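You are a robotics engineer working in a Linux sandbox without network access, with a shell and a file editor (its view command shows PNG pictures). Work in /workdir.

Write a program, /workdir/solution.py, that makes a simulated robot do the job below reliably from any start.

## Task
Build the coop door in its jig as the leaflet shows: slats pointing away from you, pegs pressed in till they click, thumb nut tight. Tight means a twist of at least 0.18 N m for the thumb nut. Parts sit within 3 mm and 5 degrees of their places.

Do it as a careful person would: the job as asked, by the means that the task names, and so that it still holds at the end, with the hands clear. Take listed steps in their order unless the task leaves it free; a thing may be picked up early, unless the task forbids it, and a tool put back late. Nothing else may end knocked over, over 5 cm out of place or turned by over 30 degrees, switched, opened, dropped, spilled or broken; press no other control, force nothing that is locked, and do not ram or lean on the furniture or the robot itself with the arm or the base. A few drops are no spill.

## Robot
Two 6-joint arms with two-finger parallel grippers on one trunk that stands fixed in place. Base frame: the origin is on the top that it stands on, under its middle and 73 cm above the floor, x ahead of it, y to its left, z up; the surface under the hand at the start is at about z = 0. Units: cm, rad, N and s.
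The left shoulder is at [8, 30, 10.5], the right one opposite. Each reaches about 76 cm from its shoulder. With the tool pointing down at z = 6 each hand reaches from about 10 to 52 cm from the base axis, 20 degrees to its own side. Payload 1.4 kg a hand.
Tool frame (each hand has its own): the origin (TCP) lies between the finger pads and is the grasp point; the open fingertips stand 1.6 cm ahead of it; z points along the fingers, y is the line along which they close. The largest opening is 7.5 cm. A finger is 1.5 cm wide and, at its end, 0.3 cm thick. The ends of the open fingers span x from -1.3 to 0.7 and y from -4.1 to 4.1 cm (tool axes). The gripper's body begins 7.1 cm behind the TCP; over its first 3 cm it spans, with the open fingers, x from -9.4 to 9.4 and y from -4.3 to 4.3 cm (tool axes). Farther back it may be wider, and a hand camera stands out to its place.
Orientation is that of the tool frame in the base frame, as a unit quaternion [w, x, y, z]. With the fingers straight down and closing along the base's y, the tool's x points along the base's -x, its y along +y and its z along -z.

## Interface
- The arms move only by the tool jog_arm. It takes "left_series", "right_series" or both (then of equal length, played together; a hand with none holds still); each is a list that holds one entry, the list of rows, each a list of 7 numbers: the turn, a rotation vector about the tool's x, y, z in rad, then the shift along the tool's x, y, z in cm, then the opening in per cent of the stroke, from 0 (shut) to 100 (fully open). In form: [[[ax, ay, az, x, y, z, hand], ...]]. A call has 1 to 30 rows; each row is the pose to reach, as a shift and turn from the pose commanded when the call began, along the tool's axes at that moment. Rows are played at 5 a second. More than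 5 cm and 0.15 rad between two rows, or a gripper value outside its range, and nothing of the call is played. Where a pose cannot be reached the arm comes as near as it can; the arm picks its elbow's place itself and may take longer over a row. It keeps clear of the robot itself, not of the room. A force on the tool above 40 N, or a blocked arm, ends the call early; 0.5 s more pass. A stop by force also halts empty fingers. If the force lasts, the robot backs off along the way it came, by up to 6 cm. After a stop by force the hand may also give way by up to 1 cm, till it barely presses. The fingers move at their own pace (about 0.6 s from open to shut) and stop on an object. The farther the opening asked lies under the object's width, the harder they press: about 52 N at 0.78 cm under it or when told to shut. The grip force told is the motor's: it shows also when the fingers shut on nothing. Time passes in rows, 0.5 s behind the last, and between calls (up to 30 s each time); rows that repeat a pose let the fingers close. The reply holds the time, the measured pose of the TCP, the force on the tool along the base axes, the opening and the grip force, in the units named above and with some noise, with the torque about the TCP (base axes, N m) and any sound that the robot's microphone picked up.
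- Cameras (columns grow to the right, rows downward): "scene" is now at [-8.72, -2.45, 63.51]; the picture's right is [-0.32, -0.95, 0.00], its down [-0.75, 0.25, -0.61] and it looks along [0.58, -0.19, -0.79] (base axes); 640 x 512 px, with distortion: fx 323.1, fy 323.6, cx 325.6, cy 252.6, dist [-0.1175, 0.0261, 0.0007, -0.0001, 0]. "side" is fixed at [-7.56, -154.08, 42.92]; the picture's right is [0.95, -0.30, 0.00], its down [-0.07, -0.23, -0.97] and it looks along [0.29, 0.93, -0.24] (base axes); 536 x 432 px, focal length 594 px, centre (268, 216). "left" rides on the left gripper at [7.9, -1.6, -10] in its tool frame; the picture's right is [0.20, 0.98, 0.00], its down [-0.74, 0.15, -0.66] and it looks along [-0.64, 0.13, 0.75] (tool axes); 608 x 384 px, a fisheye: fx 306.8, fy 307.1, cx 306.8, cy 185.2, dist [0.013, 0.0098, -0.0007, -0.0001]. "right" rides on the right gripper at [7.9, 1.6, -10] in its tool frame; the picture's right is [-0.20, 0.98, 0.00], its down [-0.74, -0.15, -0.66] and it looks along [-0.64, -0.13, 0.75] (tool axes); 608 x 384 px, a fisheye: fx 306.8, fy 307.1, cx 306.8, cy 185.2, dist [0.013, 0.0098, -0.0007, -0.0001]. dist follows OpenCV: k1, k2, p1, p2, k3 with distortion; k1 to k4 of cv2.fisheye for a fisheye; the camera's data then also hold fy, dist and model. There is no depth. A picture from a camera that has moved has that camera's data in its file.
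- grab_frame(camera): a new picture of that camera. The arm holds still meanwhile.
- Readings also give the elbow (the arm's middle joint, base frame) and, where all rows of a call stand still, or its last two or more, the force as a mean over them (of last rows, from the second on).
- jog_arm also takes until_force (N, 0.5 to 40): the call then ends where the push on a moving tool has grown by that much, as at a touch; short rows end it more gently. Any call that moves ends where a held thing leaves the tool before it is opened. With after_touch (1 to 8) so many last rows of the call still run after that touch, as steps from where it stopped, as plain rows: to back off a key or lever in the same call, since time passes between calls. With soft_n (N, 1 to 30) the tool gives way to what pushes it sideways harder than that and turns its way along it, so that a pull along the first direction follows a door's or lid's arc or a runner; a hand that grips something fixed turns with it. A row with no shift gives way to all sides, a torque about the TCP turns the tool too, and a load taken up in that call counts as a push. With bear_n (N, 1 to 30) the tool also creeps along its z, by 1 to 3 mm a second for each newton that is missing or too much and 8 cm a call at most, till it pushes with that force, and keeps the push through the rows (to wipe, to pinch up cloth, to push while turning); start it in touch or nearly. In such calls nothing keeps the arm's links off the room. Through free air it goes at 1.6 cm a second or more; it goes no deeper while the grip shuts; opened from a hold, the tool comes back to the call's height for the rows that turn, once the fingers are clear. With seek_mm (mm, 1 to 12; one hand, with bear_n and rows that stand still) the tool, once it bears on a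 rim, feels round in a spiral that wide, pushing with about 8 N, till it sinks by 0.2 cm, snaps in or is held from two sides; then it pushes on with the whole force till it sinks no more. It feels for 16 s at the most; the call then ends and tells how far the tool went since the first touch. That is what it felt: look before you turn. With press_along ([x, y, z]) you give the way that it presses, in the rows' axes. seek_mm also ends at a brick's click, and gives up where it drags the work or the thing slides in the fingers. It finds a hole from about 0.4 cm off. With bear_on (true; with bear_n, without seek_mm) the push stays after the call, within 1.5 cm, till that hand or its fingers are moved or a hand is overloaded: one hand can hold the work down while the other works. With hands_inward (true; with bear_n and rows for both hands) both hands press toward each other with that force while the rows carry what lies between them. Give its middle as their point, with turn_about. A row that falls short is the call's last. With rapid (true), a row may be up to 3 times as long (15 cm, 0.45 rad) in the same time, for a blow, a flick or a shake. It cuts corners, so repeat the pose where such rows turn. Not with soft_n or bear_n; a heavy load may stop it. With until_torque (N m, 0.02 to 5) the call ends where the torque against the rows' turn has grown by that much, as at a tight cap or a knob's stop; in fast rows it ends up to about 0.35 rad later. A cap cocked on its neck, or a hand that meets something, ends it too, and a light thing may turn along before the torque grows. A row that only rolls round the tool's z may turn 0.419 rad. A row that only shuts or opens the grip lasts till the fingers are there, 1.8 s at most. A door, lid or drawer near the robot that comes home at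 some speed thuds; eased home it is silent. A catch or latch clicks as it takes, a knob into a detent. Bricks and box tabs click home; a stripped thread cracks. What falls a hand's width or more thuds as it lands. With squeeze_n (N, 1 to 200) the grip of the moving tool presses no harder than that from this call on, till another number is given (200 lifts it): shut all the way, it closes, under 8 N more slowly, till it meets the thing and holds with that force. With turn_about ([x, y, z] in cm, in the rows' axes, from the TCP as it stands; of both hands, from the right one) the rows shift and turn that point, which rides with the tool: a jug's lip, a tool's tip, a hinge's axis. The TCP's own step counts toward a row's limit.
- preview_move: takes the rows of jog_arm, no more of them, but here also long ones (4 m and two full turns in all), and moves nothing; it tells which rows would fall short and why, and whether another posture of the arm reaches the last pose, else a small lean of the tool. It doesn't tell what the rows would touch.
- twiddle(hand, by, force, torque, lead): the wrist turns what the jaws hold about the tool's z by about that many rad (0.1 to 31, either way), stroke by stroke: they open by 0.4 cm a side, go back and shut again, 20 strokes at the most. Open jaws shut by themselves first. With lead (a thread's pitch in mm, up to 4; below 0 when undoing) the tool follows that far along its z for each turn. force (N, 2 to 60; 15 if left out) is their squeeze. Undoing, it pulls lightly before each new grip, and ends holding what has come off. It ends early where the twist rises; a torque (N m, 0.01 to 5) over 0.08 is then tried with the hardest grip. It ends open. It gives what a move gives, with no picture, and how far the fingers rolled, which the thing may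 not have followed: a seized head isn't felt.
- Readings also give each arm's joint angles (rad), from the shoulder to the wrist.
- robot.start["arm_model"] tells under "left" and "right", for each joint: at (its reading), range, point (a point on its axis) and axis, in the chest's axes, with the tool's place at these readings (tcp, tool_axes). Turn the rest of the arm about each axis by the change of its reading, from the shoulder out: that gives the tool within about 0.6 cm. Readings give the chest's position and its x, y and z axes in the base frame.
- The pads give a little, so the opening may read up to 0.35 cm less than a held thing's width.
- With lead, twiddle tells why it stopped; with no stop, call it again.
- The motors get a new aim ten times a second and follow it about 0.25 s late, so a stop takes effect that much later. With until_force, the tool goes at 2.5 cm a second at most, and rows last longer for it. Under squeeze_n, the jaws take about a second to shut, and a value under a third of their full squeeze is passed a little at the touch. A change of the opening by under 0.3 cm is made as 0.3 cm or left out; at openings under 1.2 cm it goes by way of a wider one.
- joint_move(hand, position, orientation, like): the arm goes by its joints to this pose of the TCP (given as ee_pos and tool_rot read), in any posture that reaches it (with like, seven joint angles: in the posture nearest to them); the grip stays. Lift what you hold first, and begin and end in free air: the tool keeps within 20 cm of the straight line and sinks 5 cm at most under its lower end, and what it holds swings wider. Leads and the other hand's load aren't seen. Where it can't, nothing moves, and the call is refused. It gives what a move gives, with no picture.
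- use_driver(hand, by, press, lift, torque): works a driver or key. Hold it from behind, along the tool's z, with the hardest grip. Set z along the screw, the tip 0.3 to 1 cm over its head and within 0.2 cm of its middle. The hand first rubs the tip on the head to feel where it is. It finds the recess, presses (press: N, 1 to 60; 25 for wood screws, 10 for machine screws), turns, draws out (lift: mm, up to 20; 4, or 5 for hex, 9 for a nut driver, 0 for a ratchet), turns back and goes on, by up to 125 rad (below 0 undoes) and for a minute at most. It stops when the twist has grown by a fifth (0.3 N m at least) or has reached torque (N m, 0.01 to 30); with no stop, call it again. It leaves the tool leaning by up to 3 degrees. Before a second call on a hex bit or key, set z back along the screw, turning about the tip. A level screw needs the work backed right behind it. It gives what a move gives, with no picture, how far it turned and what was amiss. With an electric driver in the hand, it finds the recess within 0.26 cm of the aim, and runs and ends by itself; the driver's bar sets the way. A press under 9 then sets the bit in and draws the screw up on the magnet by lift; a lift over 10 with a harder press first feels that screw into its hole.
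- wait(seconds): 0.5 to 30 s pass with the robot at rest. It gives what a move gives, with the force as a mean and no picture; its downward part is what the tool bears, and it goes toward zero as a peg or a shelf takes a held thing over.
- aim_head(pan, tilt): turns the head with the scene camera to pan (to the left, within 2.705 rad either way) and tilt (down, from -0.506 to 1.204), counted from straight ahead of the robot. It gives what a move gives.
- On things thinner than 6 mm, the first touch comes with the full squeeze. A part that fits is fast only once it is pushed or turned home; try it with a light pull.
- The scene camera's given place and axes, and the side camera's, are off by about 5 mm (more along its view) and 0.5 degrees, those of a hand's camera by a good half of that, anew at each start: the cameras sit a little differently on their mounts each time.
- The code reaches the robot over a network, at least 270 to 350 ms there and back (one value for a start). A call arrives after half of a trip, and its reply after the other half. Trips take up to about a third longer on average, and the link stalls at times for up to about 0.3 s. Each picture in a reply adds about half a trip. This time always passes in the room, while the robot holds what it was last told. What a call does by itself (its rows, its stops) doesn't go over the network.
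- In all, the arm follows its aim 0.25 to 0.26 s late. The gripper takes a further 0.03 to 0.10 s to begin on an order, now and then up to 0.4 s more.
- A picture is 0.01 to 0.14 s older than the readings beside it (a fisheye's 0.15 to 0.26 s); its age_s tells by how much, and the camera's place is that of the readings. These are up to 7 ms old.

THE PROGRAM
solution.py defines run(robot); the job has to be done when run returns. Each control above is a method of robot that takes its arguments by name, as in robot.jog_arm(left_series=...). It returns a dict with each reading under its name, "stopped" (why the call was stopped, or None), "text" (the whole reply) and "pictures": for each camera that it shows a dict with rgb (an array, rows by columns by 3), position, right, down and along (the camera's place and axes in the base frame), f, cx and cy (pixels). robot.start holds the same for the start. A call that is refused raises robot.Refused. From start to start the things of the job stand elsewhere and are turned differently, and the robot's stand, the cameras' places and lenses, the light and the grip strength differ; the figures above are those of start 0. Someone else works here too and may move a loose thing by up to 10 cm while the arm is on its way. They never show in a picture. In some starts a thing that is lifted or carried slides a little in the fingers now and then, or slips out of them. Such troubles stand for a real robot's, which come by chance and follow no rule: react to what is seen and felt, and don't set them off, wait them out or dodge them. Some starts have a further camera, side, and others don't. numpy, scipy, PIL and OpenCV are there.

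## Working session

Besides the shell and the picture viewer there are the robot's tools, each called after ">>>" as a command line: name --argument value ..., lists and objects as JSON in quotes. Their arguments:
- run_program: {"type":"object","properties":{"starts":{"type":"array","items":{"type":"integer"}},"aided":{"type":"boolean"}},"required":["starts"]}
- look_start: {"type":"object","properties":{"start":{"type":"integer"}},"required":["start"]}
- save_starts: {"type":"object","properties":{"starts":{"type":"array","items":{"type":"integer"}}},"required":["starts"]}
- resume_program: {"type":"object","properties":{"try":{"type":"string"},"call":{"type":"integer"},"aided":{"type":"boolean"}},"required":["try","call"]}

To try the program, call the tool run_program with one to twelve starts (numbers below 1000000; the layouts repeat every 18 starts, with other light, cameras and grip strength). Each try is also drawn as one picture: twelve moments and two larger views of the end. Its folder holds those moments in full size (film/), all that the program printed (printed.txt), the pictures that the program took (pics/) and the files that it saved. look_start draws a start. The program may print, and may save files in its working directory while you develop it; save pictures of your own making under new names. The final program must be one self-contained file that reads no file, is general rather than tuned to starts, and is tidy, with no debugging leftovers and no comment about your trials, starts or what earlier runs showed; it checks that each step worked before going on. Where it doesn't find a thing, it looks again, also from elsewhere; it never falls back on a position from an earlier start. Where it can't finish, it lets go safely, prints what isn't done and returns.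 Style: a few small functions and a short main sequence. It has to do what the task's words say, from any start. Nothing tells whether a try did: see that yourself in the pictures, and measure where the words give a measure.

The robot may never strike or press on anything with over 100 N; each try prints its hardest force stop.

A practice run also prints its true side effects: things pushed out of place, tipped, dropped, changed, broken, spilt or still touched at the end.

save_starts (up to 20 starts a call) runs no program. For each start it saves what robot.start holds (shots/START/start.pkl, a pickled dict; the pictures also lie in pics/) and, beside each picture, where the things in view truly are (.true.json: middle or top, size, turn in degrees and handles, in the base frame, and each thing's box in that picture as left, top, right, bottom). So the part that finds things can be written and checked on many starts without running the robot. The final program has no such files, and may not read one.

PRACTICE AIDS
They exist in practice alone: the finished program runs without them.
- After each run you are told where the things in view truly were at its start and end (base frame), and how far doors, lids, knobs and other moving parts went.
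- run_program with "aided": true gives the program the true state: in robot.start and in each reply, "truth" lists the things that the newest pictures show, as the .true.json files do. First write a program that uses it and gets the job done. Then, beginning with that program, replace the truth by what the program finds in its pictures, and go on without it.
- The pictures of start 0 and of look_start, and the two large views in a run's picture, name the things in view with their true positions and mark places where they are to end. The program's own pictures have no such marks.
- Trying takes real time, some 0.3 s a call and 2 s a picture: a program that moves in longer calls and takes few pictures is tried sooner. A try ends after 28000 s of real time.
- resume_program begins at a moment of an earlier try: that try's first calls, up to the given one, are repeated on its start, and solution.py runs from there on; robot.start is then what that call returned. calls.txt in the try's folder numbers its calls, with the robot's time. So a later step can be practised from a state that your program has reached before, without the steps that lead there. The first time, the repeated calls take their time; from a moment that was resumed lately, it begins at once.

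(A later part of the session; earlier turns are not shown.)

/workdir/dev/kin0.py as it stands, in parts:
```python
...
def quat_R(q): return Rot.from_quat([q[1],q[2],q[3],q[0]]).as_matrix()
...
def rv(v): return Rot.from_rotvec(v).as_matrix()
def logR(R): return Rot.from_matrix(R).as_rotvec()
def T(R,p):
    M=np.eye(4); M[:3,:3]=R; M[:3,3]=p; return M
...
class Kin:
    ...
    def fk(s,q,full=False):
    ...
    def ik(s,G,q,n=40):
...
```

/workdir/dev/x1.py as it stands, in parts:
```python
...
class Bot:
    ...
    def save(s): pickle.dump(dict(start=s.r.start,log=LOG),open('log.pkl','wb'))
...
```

View /workdir/tmp/a.png

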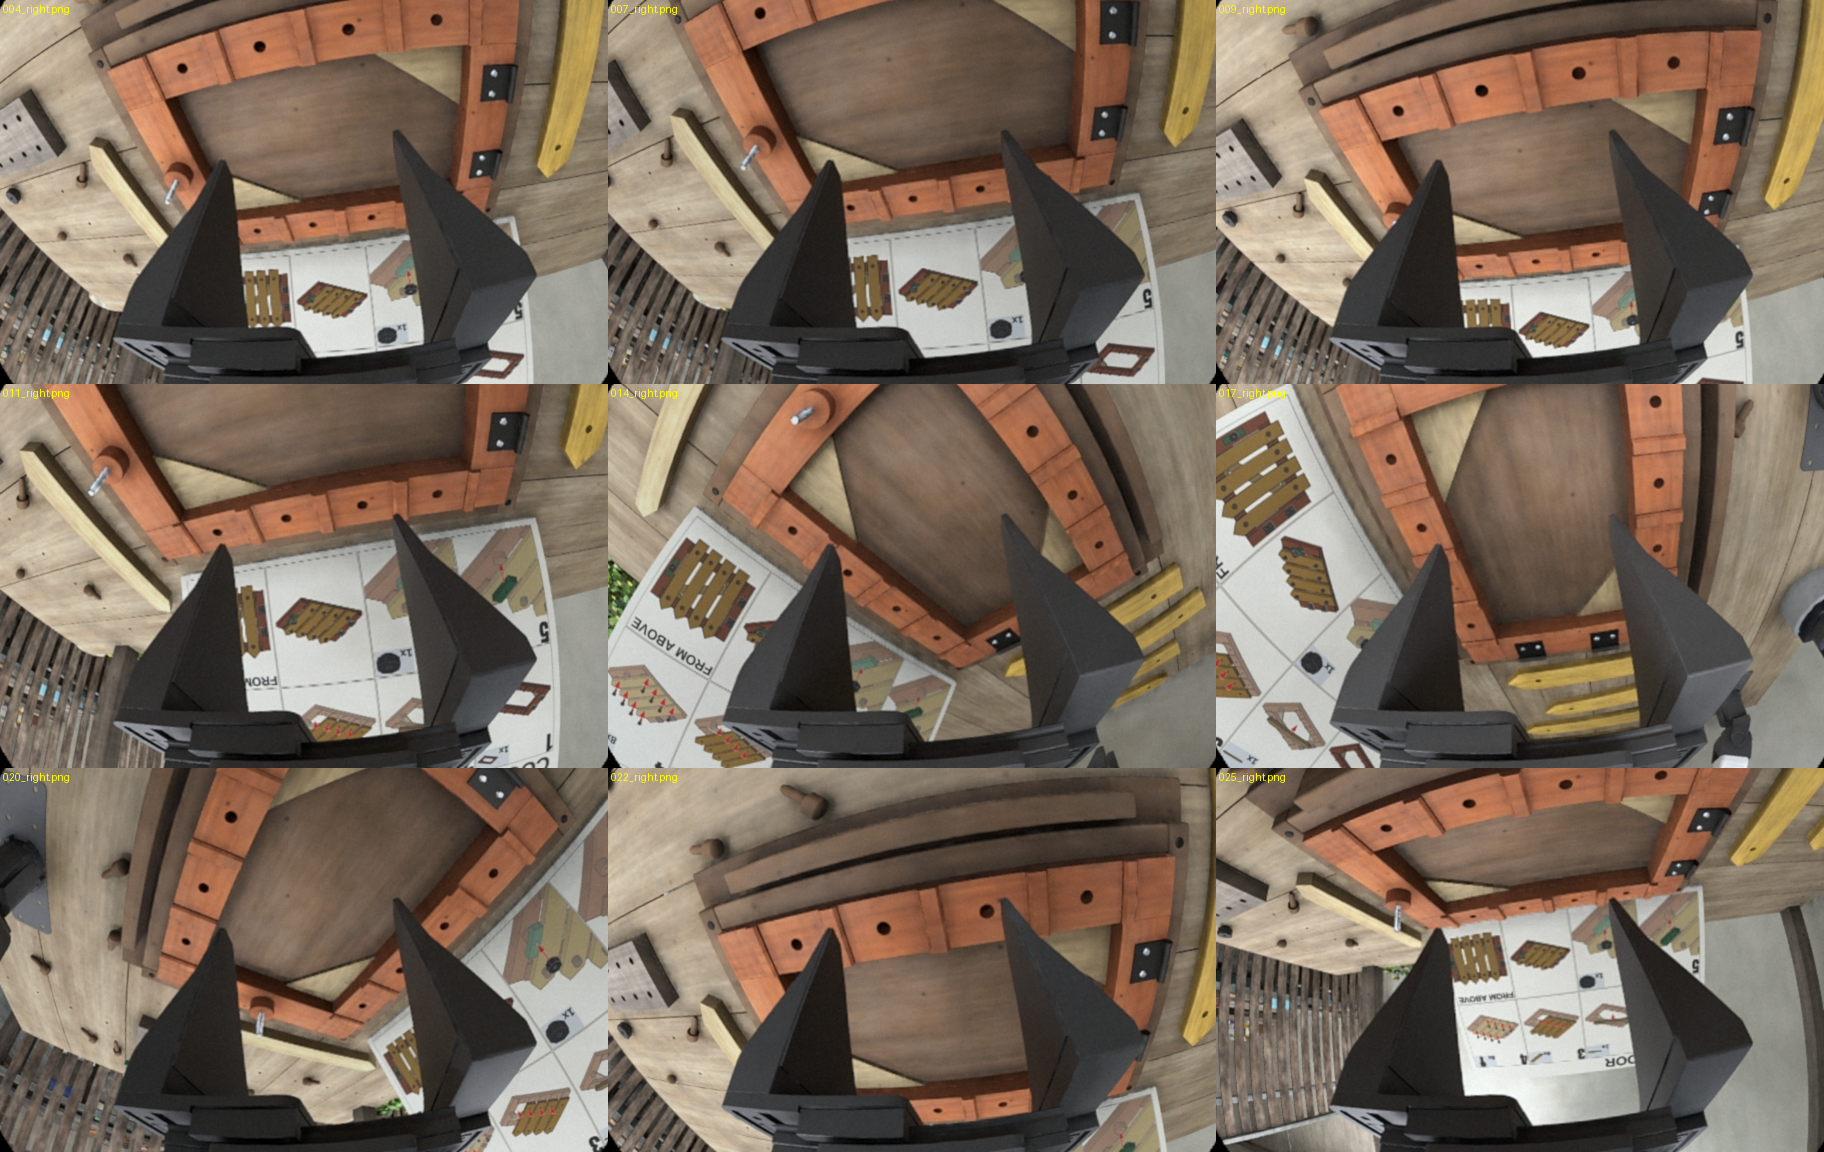

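View /workdir/tmp/b.png

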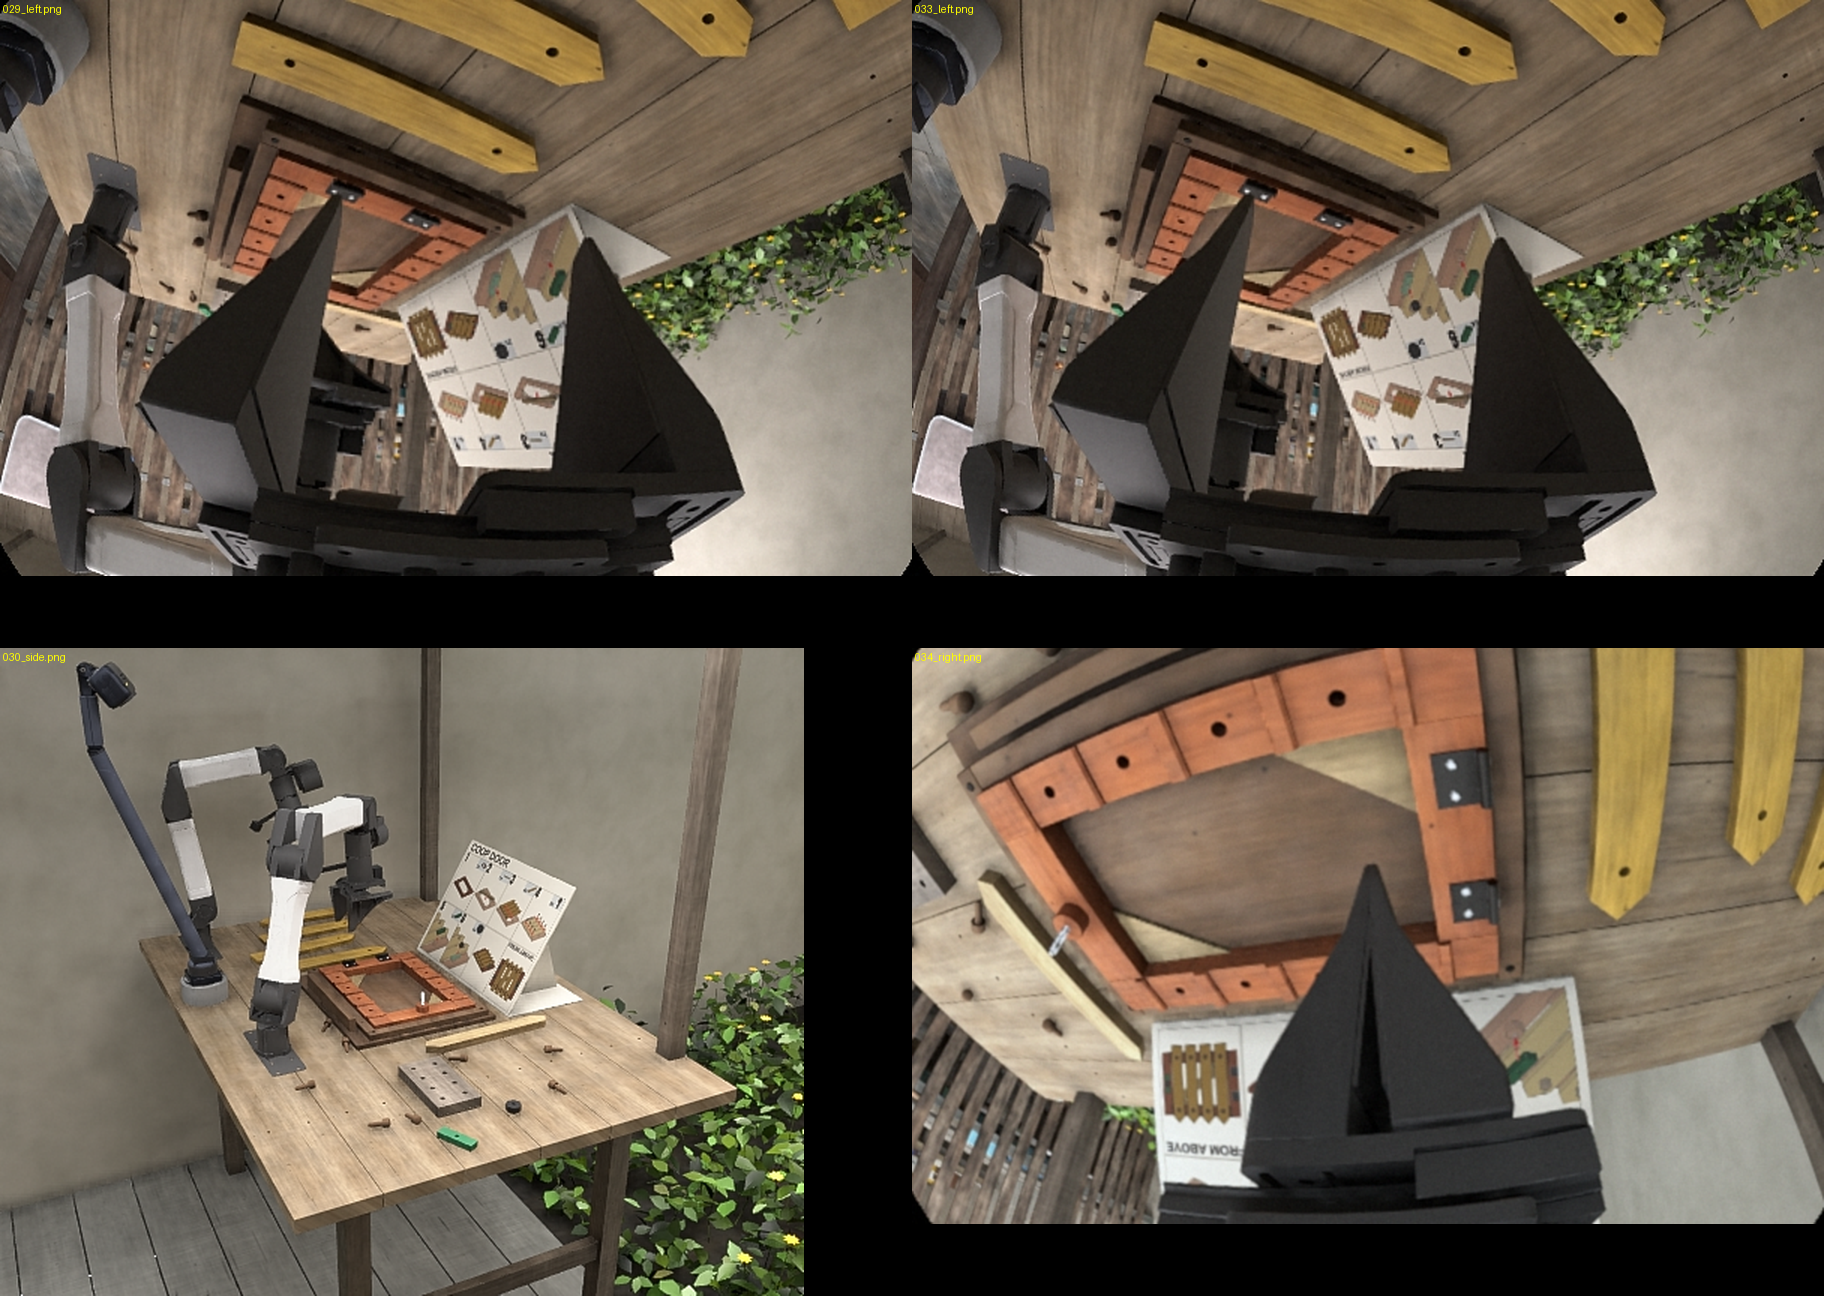

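```bash
cd /workdir; cat > dev/cam0.py <<'EOF'
import numpy as np, cv2
class Cam:
    def __init__(s,pic,pose=None):
        s.rgb=pic.get('rgb'); s.f=np.array([pic['f'],pic.get('fy',pic['f'])]); s.c=np.array([pic['cx'],pic['cy']])
        s.dist=np.array(pic.get('dist',[0]*5),float); s.fish=pic.get('model')=='fisheye'
        u,_,vt=np.linalg.svd(np.array([pic['right'],pic['down'],pic['along']]).T)
        s.M=np.eye(4); s.M[:3,:3]=u@vt; s.M[:3,3]=pic['position']
        if pose is not None: s.M=pose
    def pix(s,P,M=None):
        M=s.M if M is None else M
        X=(np.asarray(P,float)-M[:3,3])@M[:3,:3]; k=s.dist
        if s.fish:
            r=np.maximum(np.hypot(X[...,0],X[...,1]),1e-9); t=np.arctan2(r,X[...,2]); t2=t*t
            d=X[...,:2]*(t*(1+t2*(k[0]+t2*(k[1]+t2*(k[2]+t2*k[3]))))/r)[...,None]
        else:
            x,y=X[...,0]/X[...,2],X[...,1]/X[...,2]; r2=x*x+y*y; g=1+r2*(k[0]+r2*(k[1]+r2*k[4]))
            d=np.stack([x*g+2*k[2]*x*y+k[3]*(r2+2*x*x),y*g+k[2]*(r2+2*y*y)+2*k[3]*x*y],-1)
        return d*s.f+s.c
    def ray(s,uv,M=None):
        M=s.M if M is None else M
        d=(np.asarray(uv,float)-s.c)/s.f; k=s.dist
        if s.fish:
            r=np.maximum(np.linalg.norm(d,axis=-1),1e-9); t=r.copy()
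            for _ in range(8):
                t2=t*t; t=r/(1+t2*(k[0]+t2*(k[1]+t2*(k[2]+t2*k[3]))))
            v=np.concatenate([d*(np.sin(t)/r)[...,None],np.cos(t)[...,None]],-1)
        else:
            x,y=d[...,0].copy(),d[...,1].copy()
            for _ in range(20):
                r2=x*x+y*y; g=1+r2*(k[0]+r2*(k[1]+r2*k[4]))
                x,y=(d[...,0]-2*k[2]*x*y-k[3]*(r2+2*x*x))/g,(d[...,1]-k[2]*(r2+2*y*y)-2*k[3]*x*y)/g
            v=np.stack([x,y,np.ones_like(x)],-1); v/=np.linalg.norm(v,axis=-1,keepdims=True)
        return v@M[:3,:3].T
    def plane(s,uv,z,M=None):
        M=s.M if M is None else M
        v=s.ray(uv,M); return M[:3,3]+v*((z-M[2,3])/v[...,2])[...,None]
    def ortho(s,x0,x1,y0,y1,z,res=.05,M=None,img=None):
        xs=np.arange(x1,x0,-res); ys=np.arange(y1,y0,-res)
        X,Y=np.meshgrid(xs,ys,indexing='ij'); uv=s.pix(np.stack([X,Y,np.full_like(X,z)],-1),M).astype(np.float32)
        return cv2.remap(s.rgb if img is None else img,uv[...,0],uv[...,1],cv2.INTER_CUBIC)
EOF
cat > dev/a1.py <<'EOF'
import sys; sys.path.insert(0,'/workdir/dev')
from kin0 import *; from cam0 import *
from PIL import Image
D=pickle.load(open('runs/003_start2/log.pkl','rb')); st=D['start']; K=Kin(st,'right')
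last=st; V=[]
for e in D['log']:
    r=e['reply']
    if 'right_ee_pos' in r:
        last=r
        q=np.array(r['right_joint angles'])[J]; M=T(quat_R(r['right_tool_rot']),r['right_ee_pos']); F=K.fk(q)
        qc,_=K.ik(e['cmd']['right'],q)
        print('fk-read',np.round(F[:3,3]-M[:3,3],2),np.round(np.degrees(logR(F[:3,:3]@M[:3,:3].T)),2),'q-qc',np.round(q-qc,3))
    elif 'right' in r['pictures']:
        c=Cam(r['pictures']['right']); X=np.linalg.inv(M)@c.M; print('   cam in tool',np.round(X[:3,3],2),np.round(logR(X[:3,:3]),4))
        V.append((c,q))
ims=[c.ortho(20,54,-40,2,3.5,.07) for c,q in V]
ims.append(Cam(D['log'][24]['reply']['pictures']['scene']).ortho(20,54,-40,2,3.5,.07))
Image.fromarray(np.vstack([np.hstack(ims[i*3:i*3+3]) for i in range(4)])).save('tmp/a.png')
print(D['log'][1]['reply']['truth'][:3] if isinstance(D['log'][1]['reply']['truth'],list) else D['log'][1]['reply']['truth'])
EOF
python3 dev/a1.py
```

```text
fk-read [ 0.04 -0.02  0.04] [-0.01 -0.15 -0.05] q-qc [-0.001  0.004  0.001 -0.008 -0.004  0.008]
   cam in tool [  7.88   1.59 -10.16] [-0.5125 -0.6335  1.6908]
fk-read [-0.02 -0.03 -0.01] [-0.04  0.02  0.06] q-qc [ 0.004 -0.001 -0.001 -0.002 -0.002 -0.005]
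   cam in tool [  7.92   1.57 -10.19] [-0.5108 -0.6315  1.692 ]
fk-read [0.02 0.02 0.01] [ 0.05 -0.05  0.  ] q-qc [-0.001 -0.001 -0.001 -0.001 -0.002  0.009]
   cam in tool [  7.86   1.58 -10.14] [-0.5136 -0.6319  1.6903]
fk-read [-0.02 -0.01 -0.01] [ 0.05  0.12 -0.05] q-qc [ 0.     0.005 -0.003  0.01  -0.002 -0.007]
   cam in tool [  7.83   1.63 -10.14] [-0.5159 -0.6321  1.6937]
fk-read [-0.04 -0.03 -0.02] [-0.08  0.07  0.06] q-qc [-0.001 -0.01   0.012 -0.002 -0.004  0.008]
   cam in tool [  7.89   1.57 -10.15] [-0.5129 -0.6313  1.6897]
fk-read [ 0.05 -0.01  0.02] [-0.08 -0.09 -0.04] q-qc [-0.002  0.001  0.001 -0.005  0.003  0.012]
   cam in tool [  7.89   1.58 -10.14] [-0.5143 -0.6279  1.6884]
fk-read [ 0.01 -0.02  0.02] [-0.09 -0.01 -0.01] q-qc [-0.     0.003 -0.006  0.002  0.003  0.015]
   cam in tool [  7.89   1.56 -10.18] [-0.5159 -0.6287  1.6863]
fk-read [ 0.01 -0.01  0.01] [ 0.07 -0.02  0.17] q-qc [-0.     0.004 -0.002  0.005  0.    -0.013]
   cam in tool [  7.79   1.65 -10.14] [-0.5131 -0.6318  1.6941]
fk-read [-0.02 -0.03 -0.  ] [-0.06 -0.01  0.03] q-qc [-0.001 -0.003 -0.004  0.01   0.007  0.015]
   cam in tool [  7.94   1.54 -10.14] [-0.5152 -0.6311  1.687 ]
fk-read [ 0.02 -0.03  0.01] [ 0.01 -0.06 -0.  ] q-qc [ 0.004  0.007 -0.004  0.013 -0.009 -0.001]
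   cam in tool [  7.75   1.57 -10.11] [-0.5144 -0.636   1.6905]
fk-read [ 0.02 -0.03  0.01] [ 0.07 -0.12 -0.05] q-qc [ 0.    -0.007  0.004 -0.008  0.009 -0.007]
fk-read [ 0.02 -0.   -0.01] [ 0.03 -0.07  0.  ] q-qc [ 0.    -0.003  0.002 -0.003  0.007 -0.006]
fk-read [ 0.03 -0.    0.05] [ 0.1  -0.16  0.  ] q-qc [-0.002 -0.003 -0.002 -0.001  0.007 -0.004]
   cam in tool [  7.88   1.56 -10.15] [-0.5154 -0.6318  1.6904]
[{'name': 'pointed brace', 'centre': [46.3, -43.5, 0.8], 'size': [28.1, 3.2, 1.6], 'yaw': 2.0, 'tilt': 0, 'foot_top_z': [0.0, 1.7]}, {'name': 'pointed slat', 'centre': [33.0, 6.4, 0.6], 'size': [4.8, 28.2, 1.2], 'yaw': -88.0, 'tilt': 0, 'foot_top_z': [0.0, 1.2]}, {'name': 'pointed slat', 'centre': [29.4, 16.6, 0.6], 'size': [4.8, 28.2, 1.2], 'yaw': -82.0, 'tilt': 0, 'foot_top_z': [0.0, 1.2]}]
```

View /workdir/tmp/a.png

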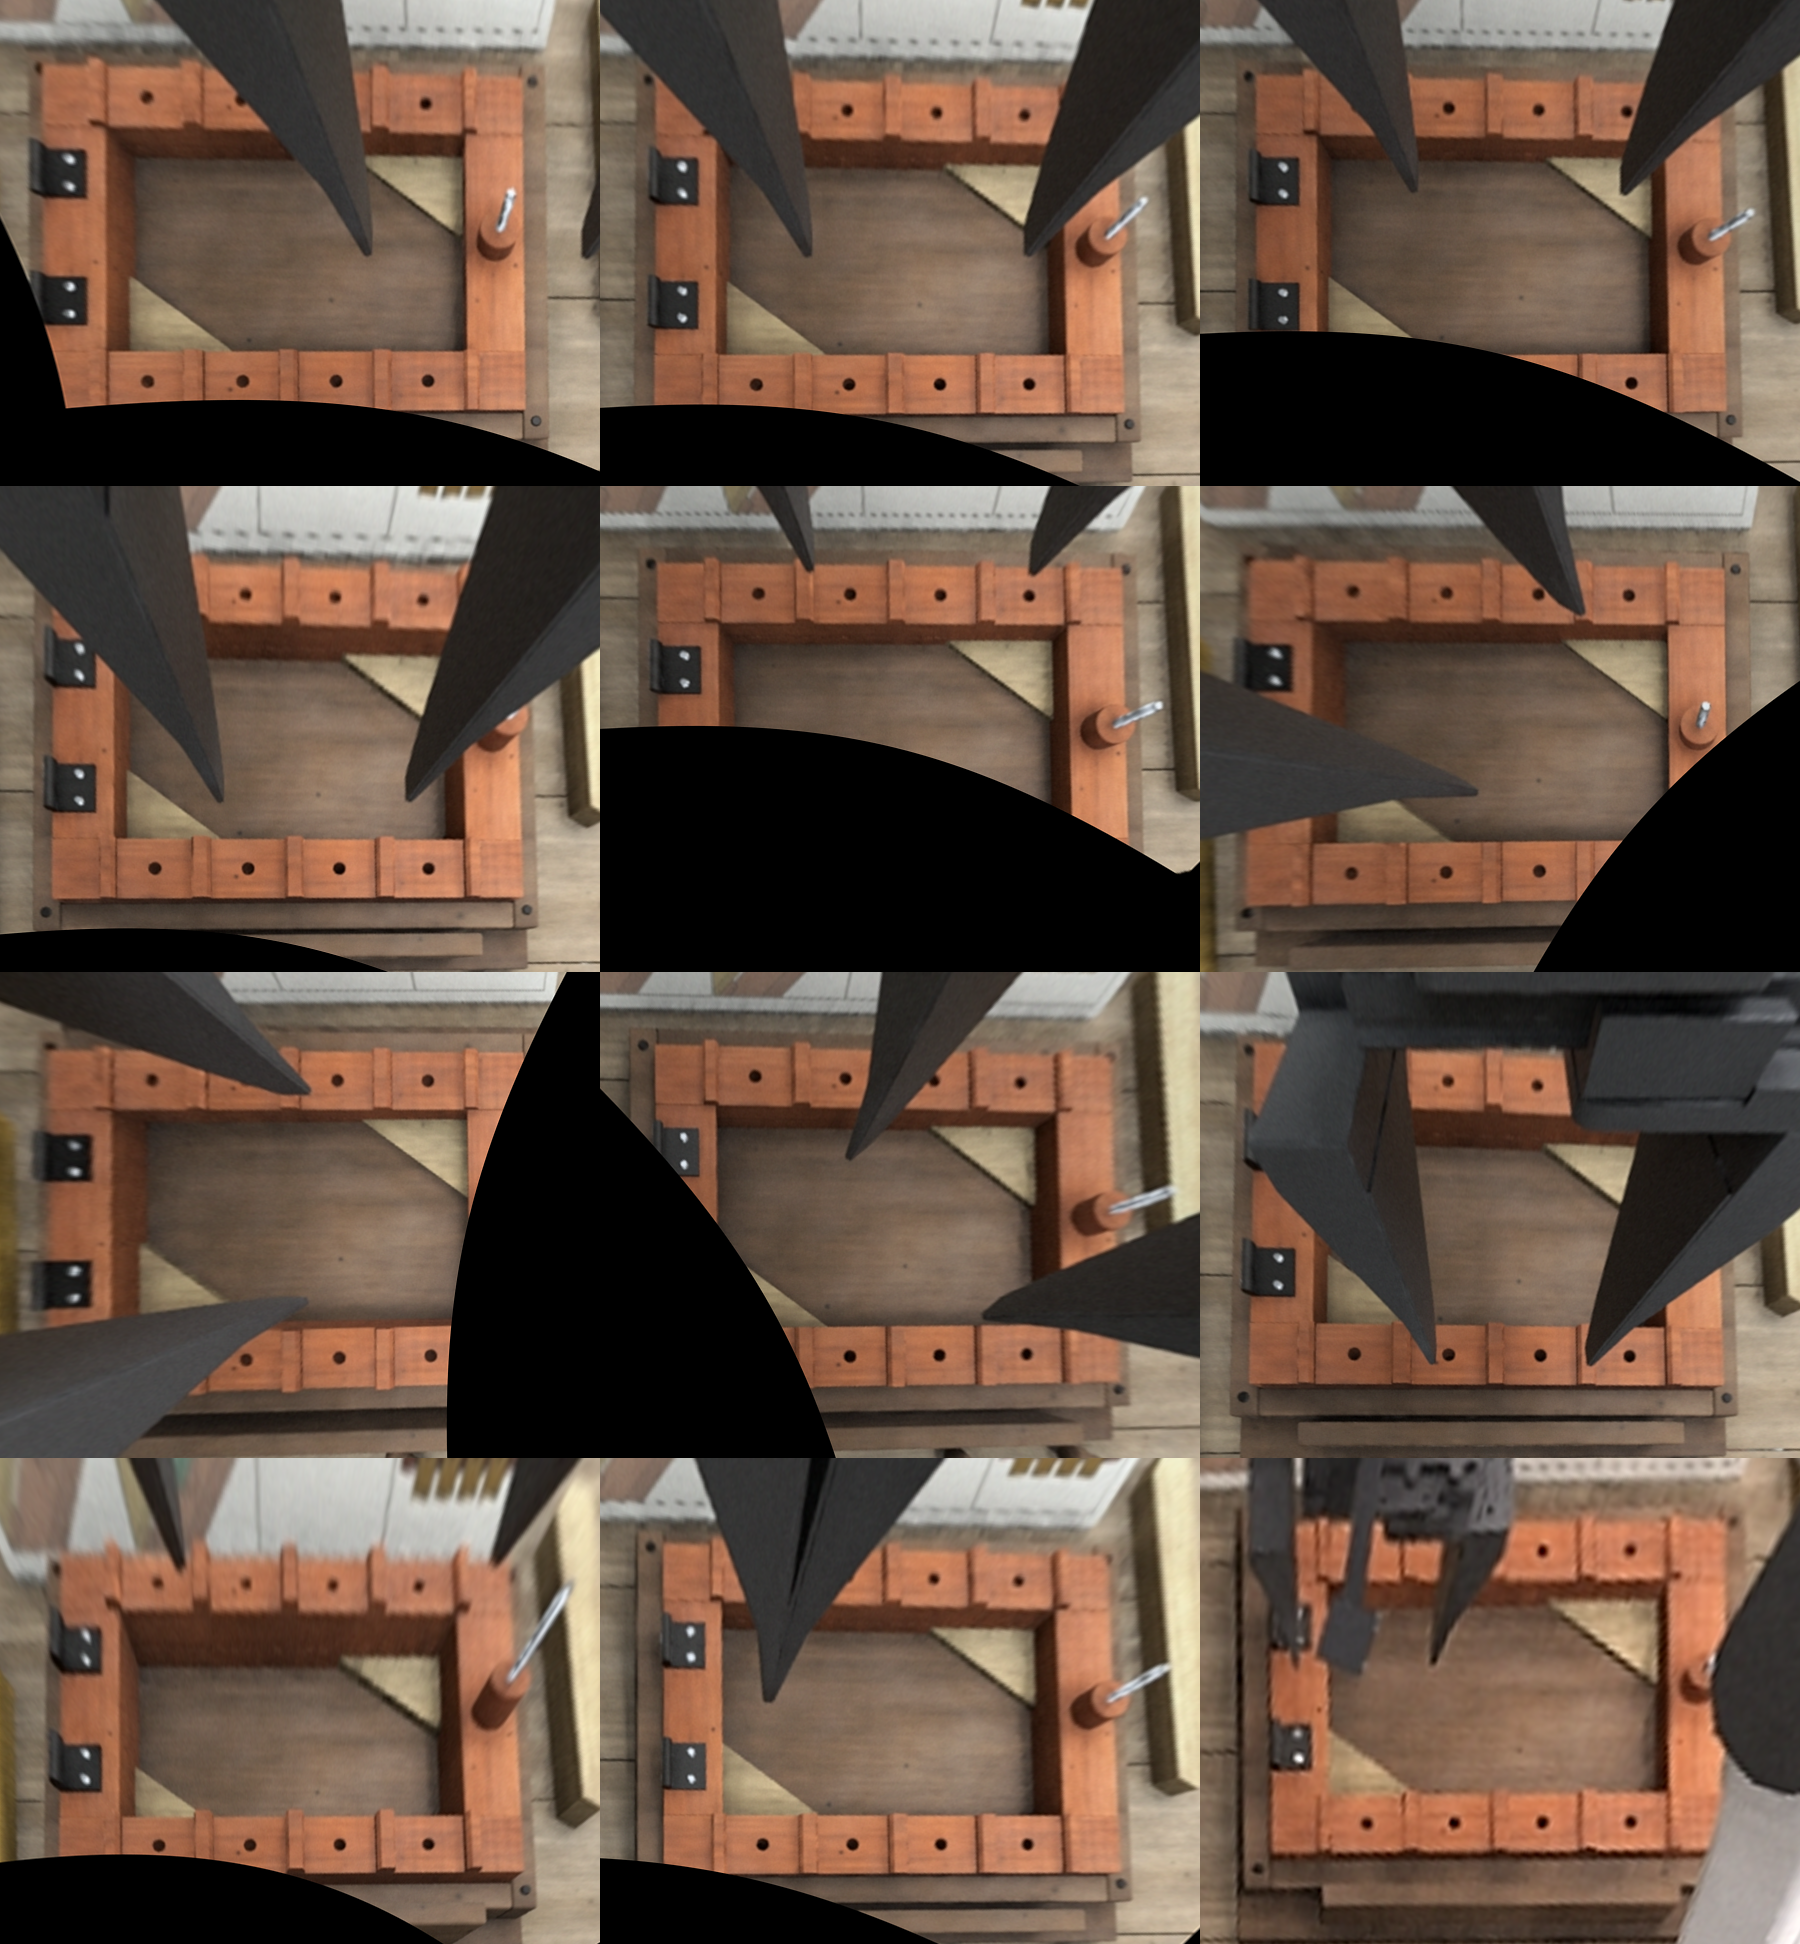

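```bash
cd /workdir; cat > dev/a2.py <<'EOF'
import sys; sys.path.insert(0,'/workdir/dev')
from kin0 import *; from cam0 import *
from PIL import Image
from scipy.optimize import least_squares
from scipy import ndimage as ni
D=pickle.load(open('runs/003_start2/log.pkl','rb')); st=D['start']; K=Kin(st,'right')
V=[]
for e in D['log']:
    r=e['reply']
    if 'right_ee_pos' in r: q=np.array(r['right_joint angles'])[J]; M=T(quat_R(r['right_tool_rot']),r['right_ee_pos'])
    elif 'right' in r['pictures']: V.append((Cam(r['pictures']['right']),q,M))
def holes(c):
    res=.04; o=c.ortho(24,50,-32,-6,3.8,res).astype(np.float32); g=o[...,0]
    bg=cv2.morphologyEx(g,cv2.MORPH_CLOSE,cv2.getStructuringElement(cv2.MORPH_ELLIPSE,(41,41)))
    d=1-g/np.maximum(bg,1); lab,n=ni.label(d>.4); out=[]
    for i,sl in enumerate(ni.find_objects(lab)):
        m=lab==i+1; a=m.sum()*res*res
        if not .3<a<1 : continue
        h,w=[(s.stop-s.start)*res for s in sl]
        if max(h,w)>1.4 or min(h,w)<.55: continue
        ring=ni.binary_dilation(m,iterations=8)&~ni.binary_dilation(m,iterations=4); col=o[ring]
        if (col[:,0]>1.4*col[:,1]).mean()<.97: continue
        mm=ni.binary_dilation(m,iterations=4); w=np.clip((d-.15)/.4,0,1)*mm
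        r0,c0=ni.center_of_mass(w); out.append([50-r0*res,-6-c0*res,3.8])
    return np.array(out)
def grid(a,b): return np.array([[37+sx*b/2,-19+(k-1.5)*a,3.6] for sx in(-1,1) for k in range(4)])
obs=[]
for c,q,M in V:
    H=holes(c); G=grid(6.2,19); idx=[np.argmin(np.linalg.norm(G[:,:2]-h[:2],axis=1)) for h in H]
    obs.append((idx,c.pix(H))); print(idx)
def pose(c,M,x): 
    E=T(rv(x[3:]),M[:3,3]+x[:3]-rv(x[3:])@M[:3,3]); return E@c.M
def res(x):
    G=grid(x[0],19); o=[]
    for i,((c,q,M),(idx,uv)) in enumerate(zip(V,obs)):
        p=x[1+6*i:7+6*i]; o+=[(c.pix(G[idx],pose(c,M,p))-uv).ravel()/.2,p[:3]/1,p[3:]/.06]
    return np.concatenate(o)
s=least_squares(res,np.r_[6.2,np.zeros(6*len(V))]); print(s.x[0],s.cost)
P=[]
for i,(c,q,M) in enumerate(V):
    p=s.x[1+6*i:7+6*i]; P.append(pose(c,M,p)); print(np.round(p[:3],2),np.round(np.degrees(p[3:]),2),'q',q,np.round(np.abs(c.pix(grid(s.x[0],19)[obs[i][0]],P[-1])-obs[i][1]).max(),2))
pickle.dump((V,P),open('tmp/vp.pkl','wb'))
im=np.hstack([V[i][0].ortho(19,54,-39,1,3.6,.04,P[i]) for i in(5,8)])
for k in range(0,2000,125): im[:,k:k+1][::4]=255
for k in range(100,875,125): im[k:k+1,::4]=255
Image.fromarray(im).save('tmp/a.png')
EOF
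python3 dev/a2.py
```

```text
[np.int64(7), np.int64(4), np.int64(0), np.int64(2), np.int64(1), np.int64(3)]
[np.int64(6), np.int64(5), np.int64(4), np.int64(2), np.int64(1), np.int64(0), np.int64(3)]
[np.int64(6), np.int64(5), np.int64(4), np.int64(7), np.int64(0)]
[np.int64(6), np.int64(5), np.int64(4), np.int64(3), np.int64(2), np.int64(1), np.int64(0)]
[np.int64(7), np.int64(6), np.int64(5), np.int64(4)]
[np.int64(7), np.int64(6), np.int64(4), np.int64(1), np.int64(2), np.int64(3)]
[np.int64(7), np.int64(5), np.int64(4), np.int64(0), np.int64(1), np.int64(2)]
[np.int64(7), np.int64(6), np.int64(4), np.int64(0), np.int64(1), np.int64(2)]
[np.int64(6), np.int64(5), np.int64(3), np.int64(2), np.int64(1), np.int64(0)]
[np.int64(7), np.int64(4), np.int64(0), np.int64(2), np.int64(1), np.int64(3)]
[np.int64(5), np.int64(4), np.int64(7), np.int64(3), np.int64(2), np.int64(0), np.int64(1)]
6.487275740906757 23377.45283470332
[ 0.41 -0.65  0.18] [-0.69  1.42  0.05] q [0.    0.052 1.679 1.408 1.567 0.009] 2.38
[0.5  0.09 0.41] [-2.38  1.07 -0.84] q [0.374 0.126 1.59  1.421 1.569 0.365] 1.8
[ 6.56  3.18 -1.96] [-16.79  17.12 -13.26] q [0.318 0.309 1.405 1.424 1.569 0.328] 7.47
[ 0.24 -0.08  0.37] [-2.25  0.73 -0.97] q [0.396 0.058 1.789 1.307 1.569 0.389] 1.72
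[-0.34  0.08  0.57] [-1.51 -0.06 -0.77] q [0.3   0.332 1.36  1.283 1.618 0.305] 0.12
[ 0.44 -0.4  -0.2 ] [ 0.01  0.31 -0.03] q [ 0.274  0.201  1.546  1.391  1.574 -0.759] 2.95
[ 0.33 -0.62 -0.23] [ 0.66  0.28 -0.3 ] q [ 0.295  0.202  1.541  1.398  1.574 -1.26 ] 2.4
[ 0.39  0.15 -0.29] [-3.66  0.26 -0.86] q [0.372 0.188 1.562 1.398 1.571 1.232] 3.16
[ 0.27 -0.14  0.25] [-2.29  0.3  -0.39] q [0.367 0.215 1.796 1.379 1.484 0.372] 1.19
[ 0.39 -0.18 -0.11] [-0.8  -2.3  -1.23] q [ 0.705 -0.525  2.203  0.988  1.941  0.604] 23.82
[ 0.48 -0.28  0.02] [-0.88 -2.7  -2.86] q [0.658 0.351 1.265 1.52  1.578 0.656] 13.96
```

View /workdir/tmp/a.png

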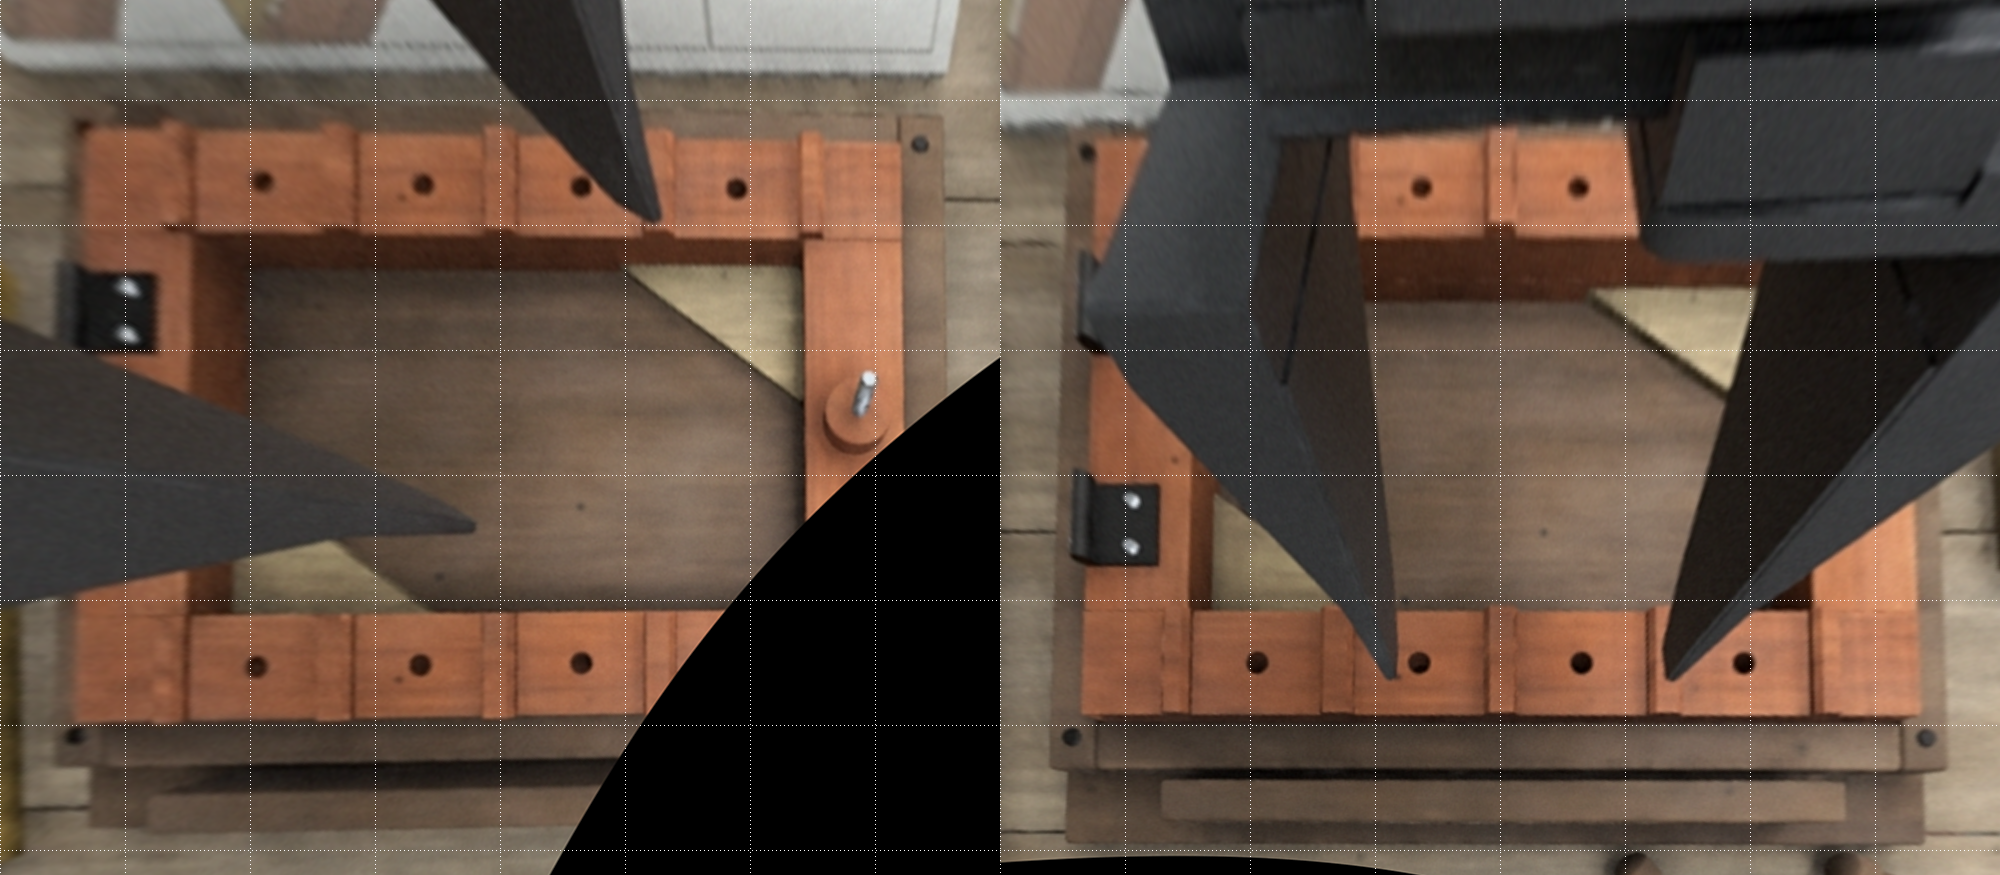

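```bash
cd /workdir; sed -i 's/s=least_squares(res,np.r_\[6.2,np.zeros(6\*len(V))\]);/s=least_squares(res,np.r_[6.2,np.zeros(6*len(V))],x_scale="jac",loss="soft_l1",max_nfev=500);/; s/print(idx)/print(np.round(H[:,:2],2).tolist())/' dev/a2.py; python3 dev/a2.py
```

```text
[[46.87, -8.53], [46.44, -27.79], [27.3, -27.94], [27.27, -15.15], [27.28, -21.6], [27.26, -8.59]]
[[45.97, -15.31], [45.81, -21.48], [45.66, -27.56], [27.05, -15.43], [27.06, -21.71], [27.07, -27.87], [27.04, -9.03]]
[[46.18, -15.41], [46.05, -21.62], [45.94, -27.69], [44.31, -6.38], [27.21, -28.02]]
[[46.02, -15.2], [45.83, -21.37], [45.63, -27.43], [27.15, -8.95], [27.14, -15.37], [27.14, -21.65], [27.13, -27.8]]
[[46.25, -9.19], [46.21, -15.52], [46.14, -21.74], [46.09, -27.85]]
[[46.41, -9.0], [46.3, -15.46], [46.13, -28.05], [27.12, -21.87], [27.03, -15.44], [26.95, -8.9]]
[[46.31, -8.96], [46.28, -21.76], [46.26, -28.0], [27.29, -28.2], [27.14, -21.89], [27.01, -15.46]]
[[46.47, -8.83], [46.32, -15.05], [46.03, -27.12], [27.31, -27.56], [27.23, -21.53], [27.15, -15.36]]
[[45.96, -15.37], [45.65, -21.51], [27.18, -8.92], [27.13, -15.41], [27.08, -21.72], [27.03, -27.86]]
[[42.92, -6.43], [42.82, -29.86], [26.7, -27.74], [26.64, -15.51], [26.67, -21.67], [26.6, -9.27]]
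[[45.26, -21.15], [45.11, -27.0], [43.71, -6.42], [26.91, -9.32], [26.92, -15.53], [26.92, -27.63], [26.92, -21.63]]
6.205035367016963 639.7738488560443
[ 0.19 -0.09 -0.43] [-1.55 -0.35 -0.49] q [0.    0.052 1.679 1.408 1.567 0.009] 0.06
[ 0.3  -0.13 -0.43] [-1.7  -1.14 -0.44] q [0.374 0.126 1.59  1.421 1.569 0.365] 0.16
[ 7.63  3.57 -3.6 ] [-21.81  18.77 -16.13] q [0.318 0.309 1.405 1.424 1.569 0.328] 7.4
[ 0.31 -0.26 -0.44] [-1.7  -1.05 -0.6 ] q [0.396 0.058 1.789 1.307 1.569 0.389] 0.09
[ 0.34 -0.01 -0.31] [-1.5  -0.29 -0.77] q [0.3   0.332 1.36  1.283 1.618 0.305] 0.12
[ 0.2   0.11 -0.34] [-1.54 -0.73 -0.49] q [ 0.274  0.201  1.546  1.391  1.574 -0.759] 0.24
[ 0.1   0.05 -0.27] [-1.47 -0.65 -0.7 ] q [ 0.295  0.202  1.541  1.398  1.574 -1.26 ] 0.12
[ 0.16 -0.38 -0.56] [-2.19 -0.86 -0.54] q [0.372 0.188 1.562 1.398 1.571 1.232] 0.12
[ 0.39 -0.25 -0.55] [-2.09 -1.4  -0.27] q [0.367 0.215 1.796 1.379 1.484 0.372] 0.09
[ 0.45 -0.23 -0.18] [-0.72 -1.77 -1.1 ] q [ 0.705 -0.525  2.203  0.988  1.941  0.604] 27.11
[ 0.27 -0.13 -0.3 ] [-1.34 -1.75 -0.4 ] q [0.658 0.351 1.265 1.52  1.578 0.656] 23.65
```

```bash
cd /workdir; sed -i 's/H=holes(c); G=grid(6.2,19);/H=holes(c); G=grid(6.2,19); H=np.array([h for h in H if np.linalg.norm(G[:,:2]-h[:2],axis=1).min()<1.8]);/; s/; print(np.round(H\[:,:2\],2).tolist())//' dev/a2.py; python3 dev/a2.py; cat > dev/a3.py <<'EOF'
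import sys; sys.path.insert(0,'/workdir/dev')
from kin0 import *; from cam0 import *
from PIL import Image
V,P=pickle.load(open('tmp/vp.pkl','rb'))
def sweep(name,x0,x1,y0,y1,views,zs):
    sc=[]
    for z in zs:
        ims=[V[i][0].ortho(x0,x1,y0,y1,z,.03,P[i]).astype(np.float32) for i in views]
        ims=[(a-a.mean((0,1)))/a.std() for a in ims]
        sc.append(np.var(ims,axis=0).mean())
    print(name,zs[np.argmin(sc)],np.round(min(sc),3))
zs=np.arange(0,6,.05)
sweep('gusset far edge',41,43,-27.5,-25,[0,1,2,3,4,5],zs)
sweep('gusset near edge',31,33,-13,-10,[1,3,8,10],zs)
sweep('jig screw',24.6,26.2,-36.5,-34.5,[0,1,3,8],zs)
sweep('stop',21.5,23,-20,-14,[3,8],zs)
def vcut(i,x0,x1,y0,y1,z0,z1,res=.02):
    L=np.hypot(x1-x0,y1-y0); t=np.arange(0,1,res/L); z=np.arange(z1,z0,-res)
    Z,Tt=np.meshgrid(z,t,indexing='ij'); Pp=np.stack([x0+(x1-x0)*Tt,y0+(y1-y0)*Tt,Z],-1)
    uv=V[i][0].pix(Pp,P[i]).astype(np.float32); im=cv2.remap(V[i][0].rgb,uv[...,0],uv[...,1],cv2.INTER_CUBIC)
    im[::50,::3]=255; im[::3,::50]=255
    return im
a=np.hstack([vcut(i,37,37,-30,-36,2,9) for i in(0,1,2,4,9,10)])
b=np.hstack([vcut(i,44.5,44.5,-16,-34,0,6) for i in(0,4)])
c=np.hstack([V[i][0].ortho(19,29,-24,-6,z,.02,P[i]) for i,z in((8,3.6),(8,4.2))]); c[::50,::3]=255; c[::3,::50]=255
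Image.fromarray(np.vstack([a[:,:1800],b[:,:1800],c[:,:1800]])).save('tmp/a.png')
EOF
python3 dev/a3.py
```

```text
6.205956567707836 8.115710144702781
[ 0.19 -0.1  -0.43] [-1.54 -0.34 -0.49] q [0.    0.052 1.679 1.408 1.567 0.009] 0.06
[ 0.3  -0.13 -0.43] [-1.7  -1.13 -0.45] q [0.374 0.126 1.59  1.421 1.569 0.365] 0.16
[ 0.32  0.02 -0.33] [-1.97 -0.51 -0.74] q [0.318 0.309 1.405 1.424 1.569 0.328] 0.06
[ 0.31 -0.26 -0.44] [-1.7  -1.04 -0.6 ] q [0.396 0.058 1.789 1.307 1.569 0.389] 0.08
[ 0.34 -0.01 -0.3 ] [-1.5  -0.29 -0.77] q [0.3   0.332 1.36  1.283 1.618 0.305] 0.12
[ 0.2   0.1  -0.34] [-1.53 -0.73 -0.49] q [ 0.274  0.201  1.546  1.391  1.574 -0.759] 0.25
[ 0.1   0.05 -0.27] [-1.46 -0.64 -0.7 ] q [ 0.295  0.202  1.541  1.398  1.574 -1.26 ] 0.13
[ 0.16 -0.38 -0.56] [-2.2  -0.86 -0.54] q [0.372 0.188 1.562 1.398 1.571 1.232] 0.11
[ 0.39 -0.25 -0.55] [-2.09 -1.39 -0.27] q [0.367 0.215 1.796 1.379 1.484 0.372] 0.09
[ 0.57 -0.19 -0.15] [-0.87 -1.01 -1.19] q [ 0.705 -0.525  2.203  0.988  1.941  0.604] 0.05
[ 0.3  -0.07 -0.39] [-1.62 -1.64 -0.38] q [0.658 0.351 1.265 1.52  1.578 0.656] 0.06
gusset far edge 1.85 0.016
gusset near edge 2.5 0.128
jig screw 2.85 0.04
stop 2.3000000000000003 0.268
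```

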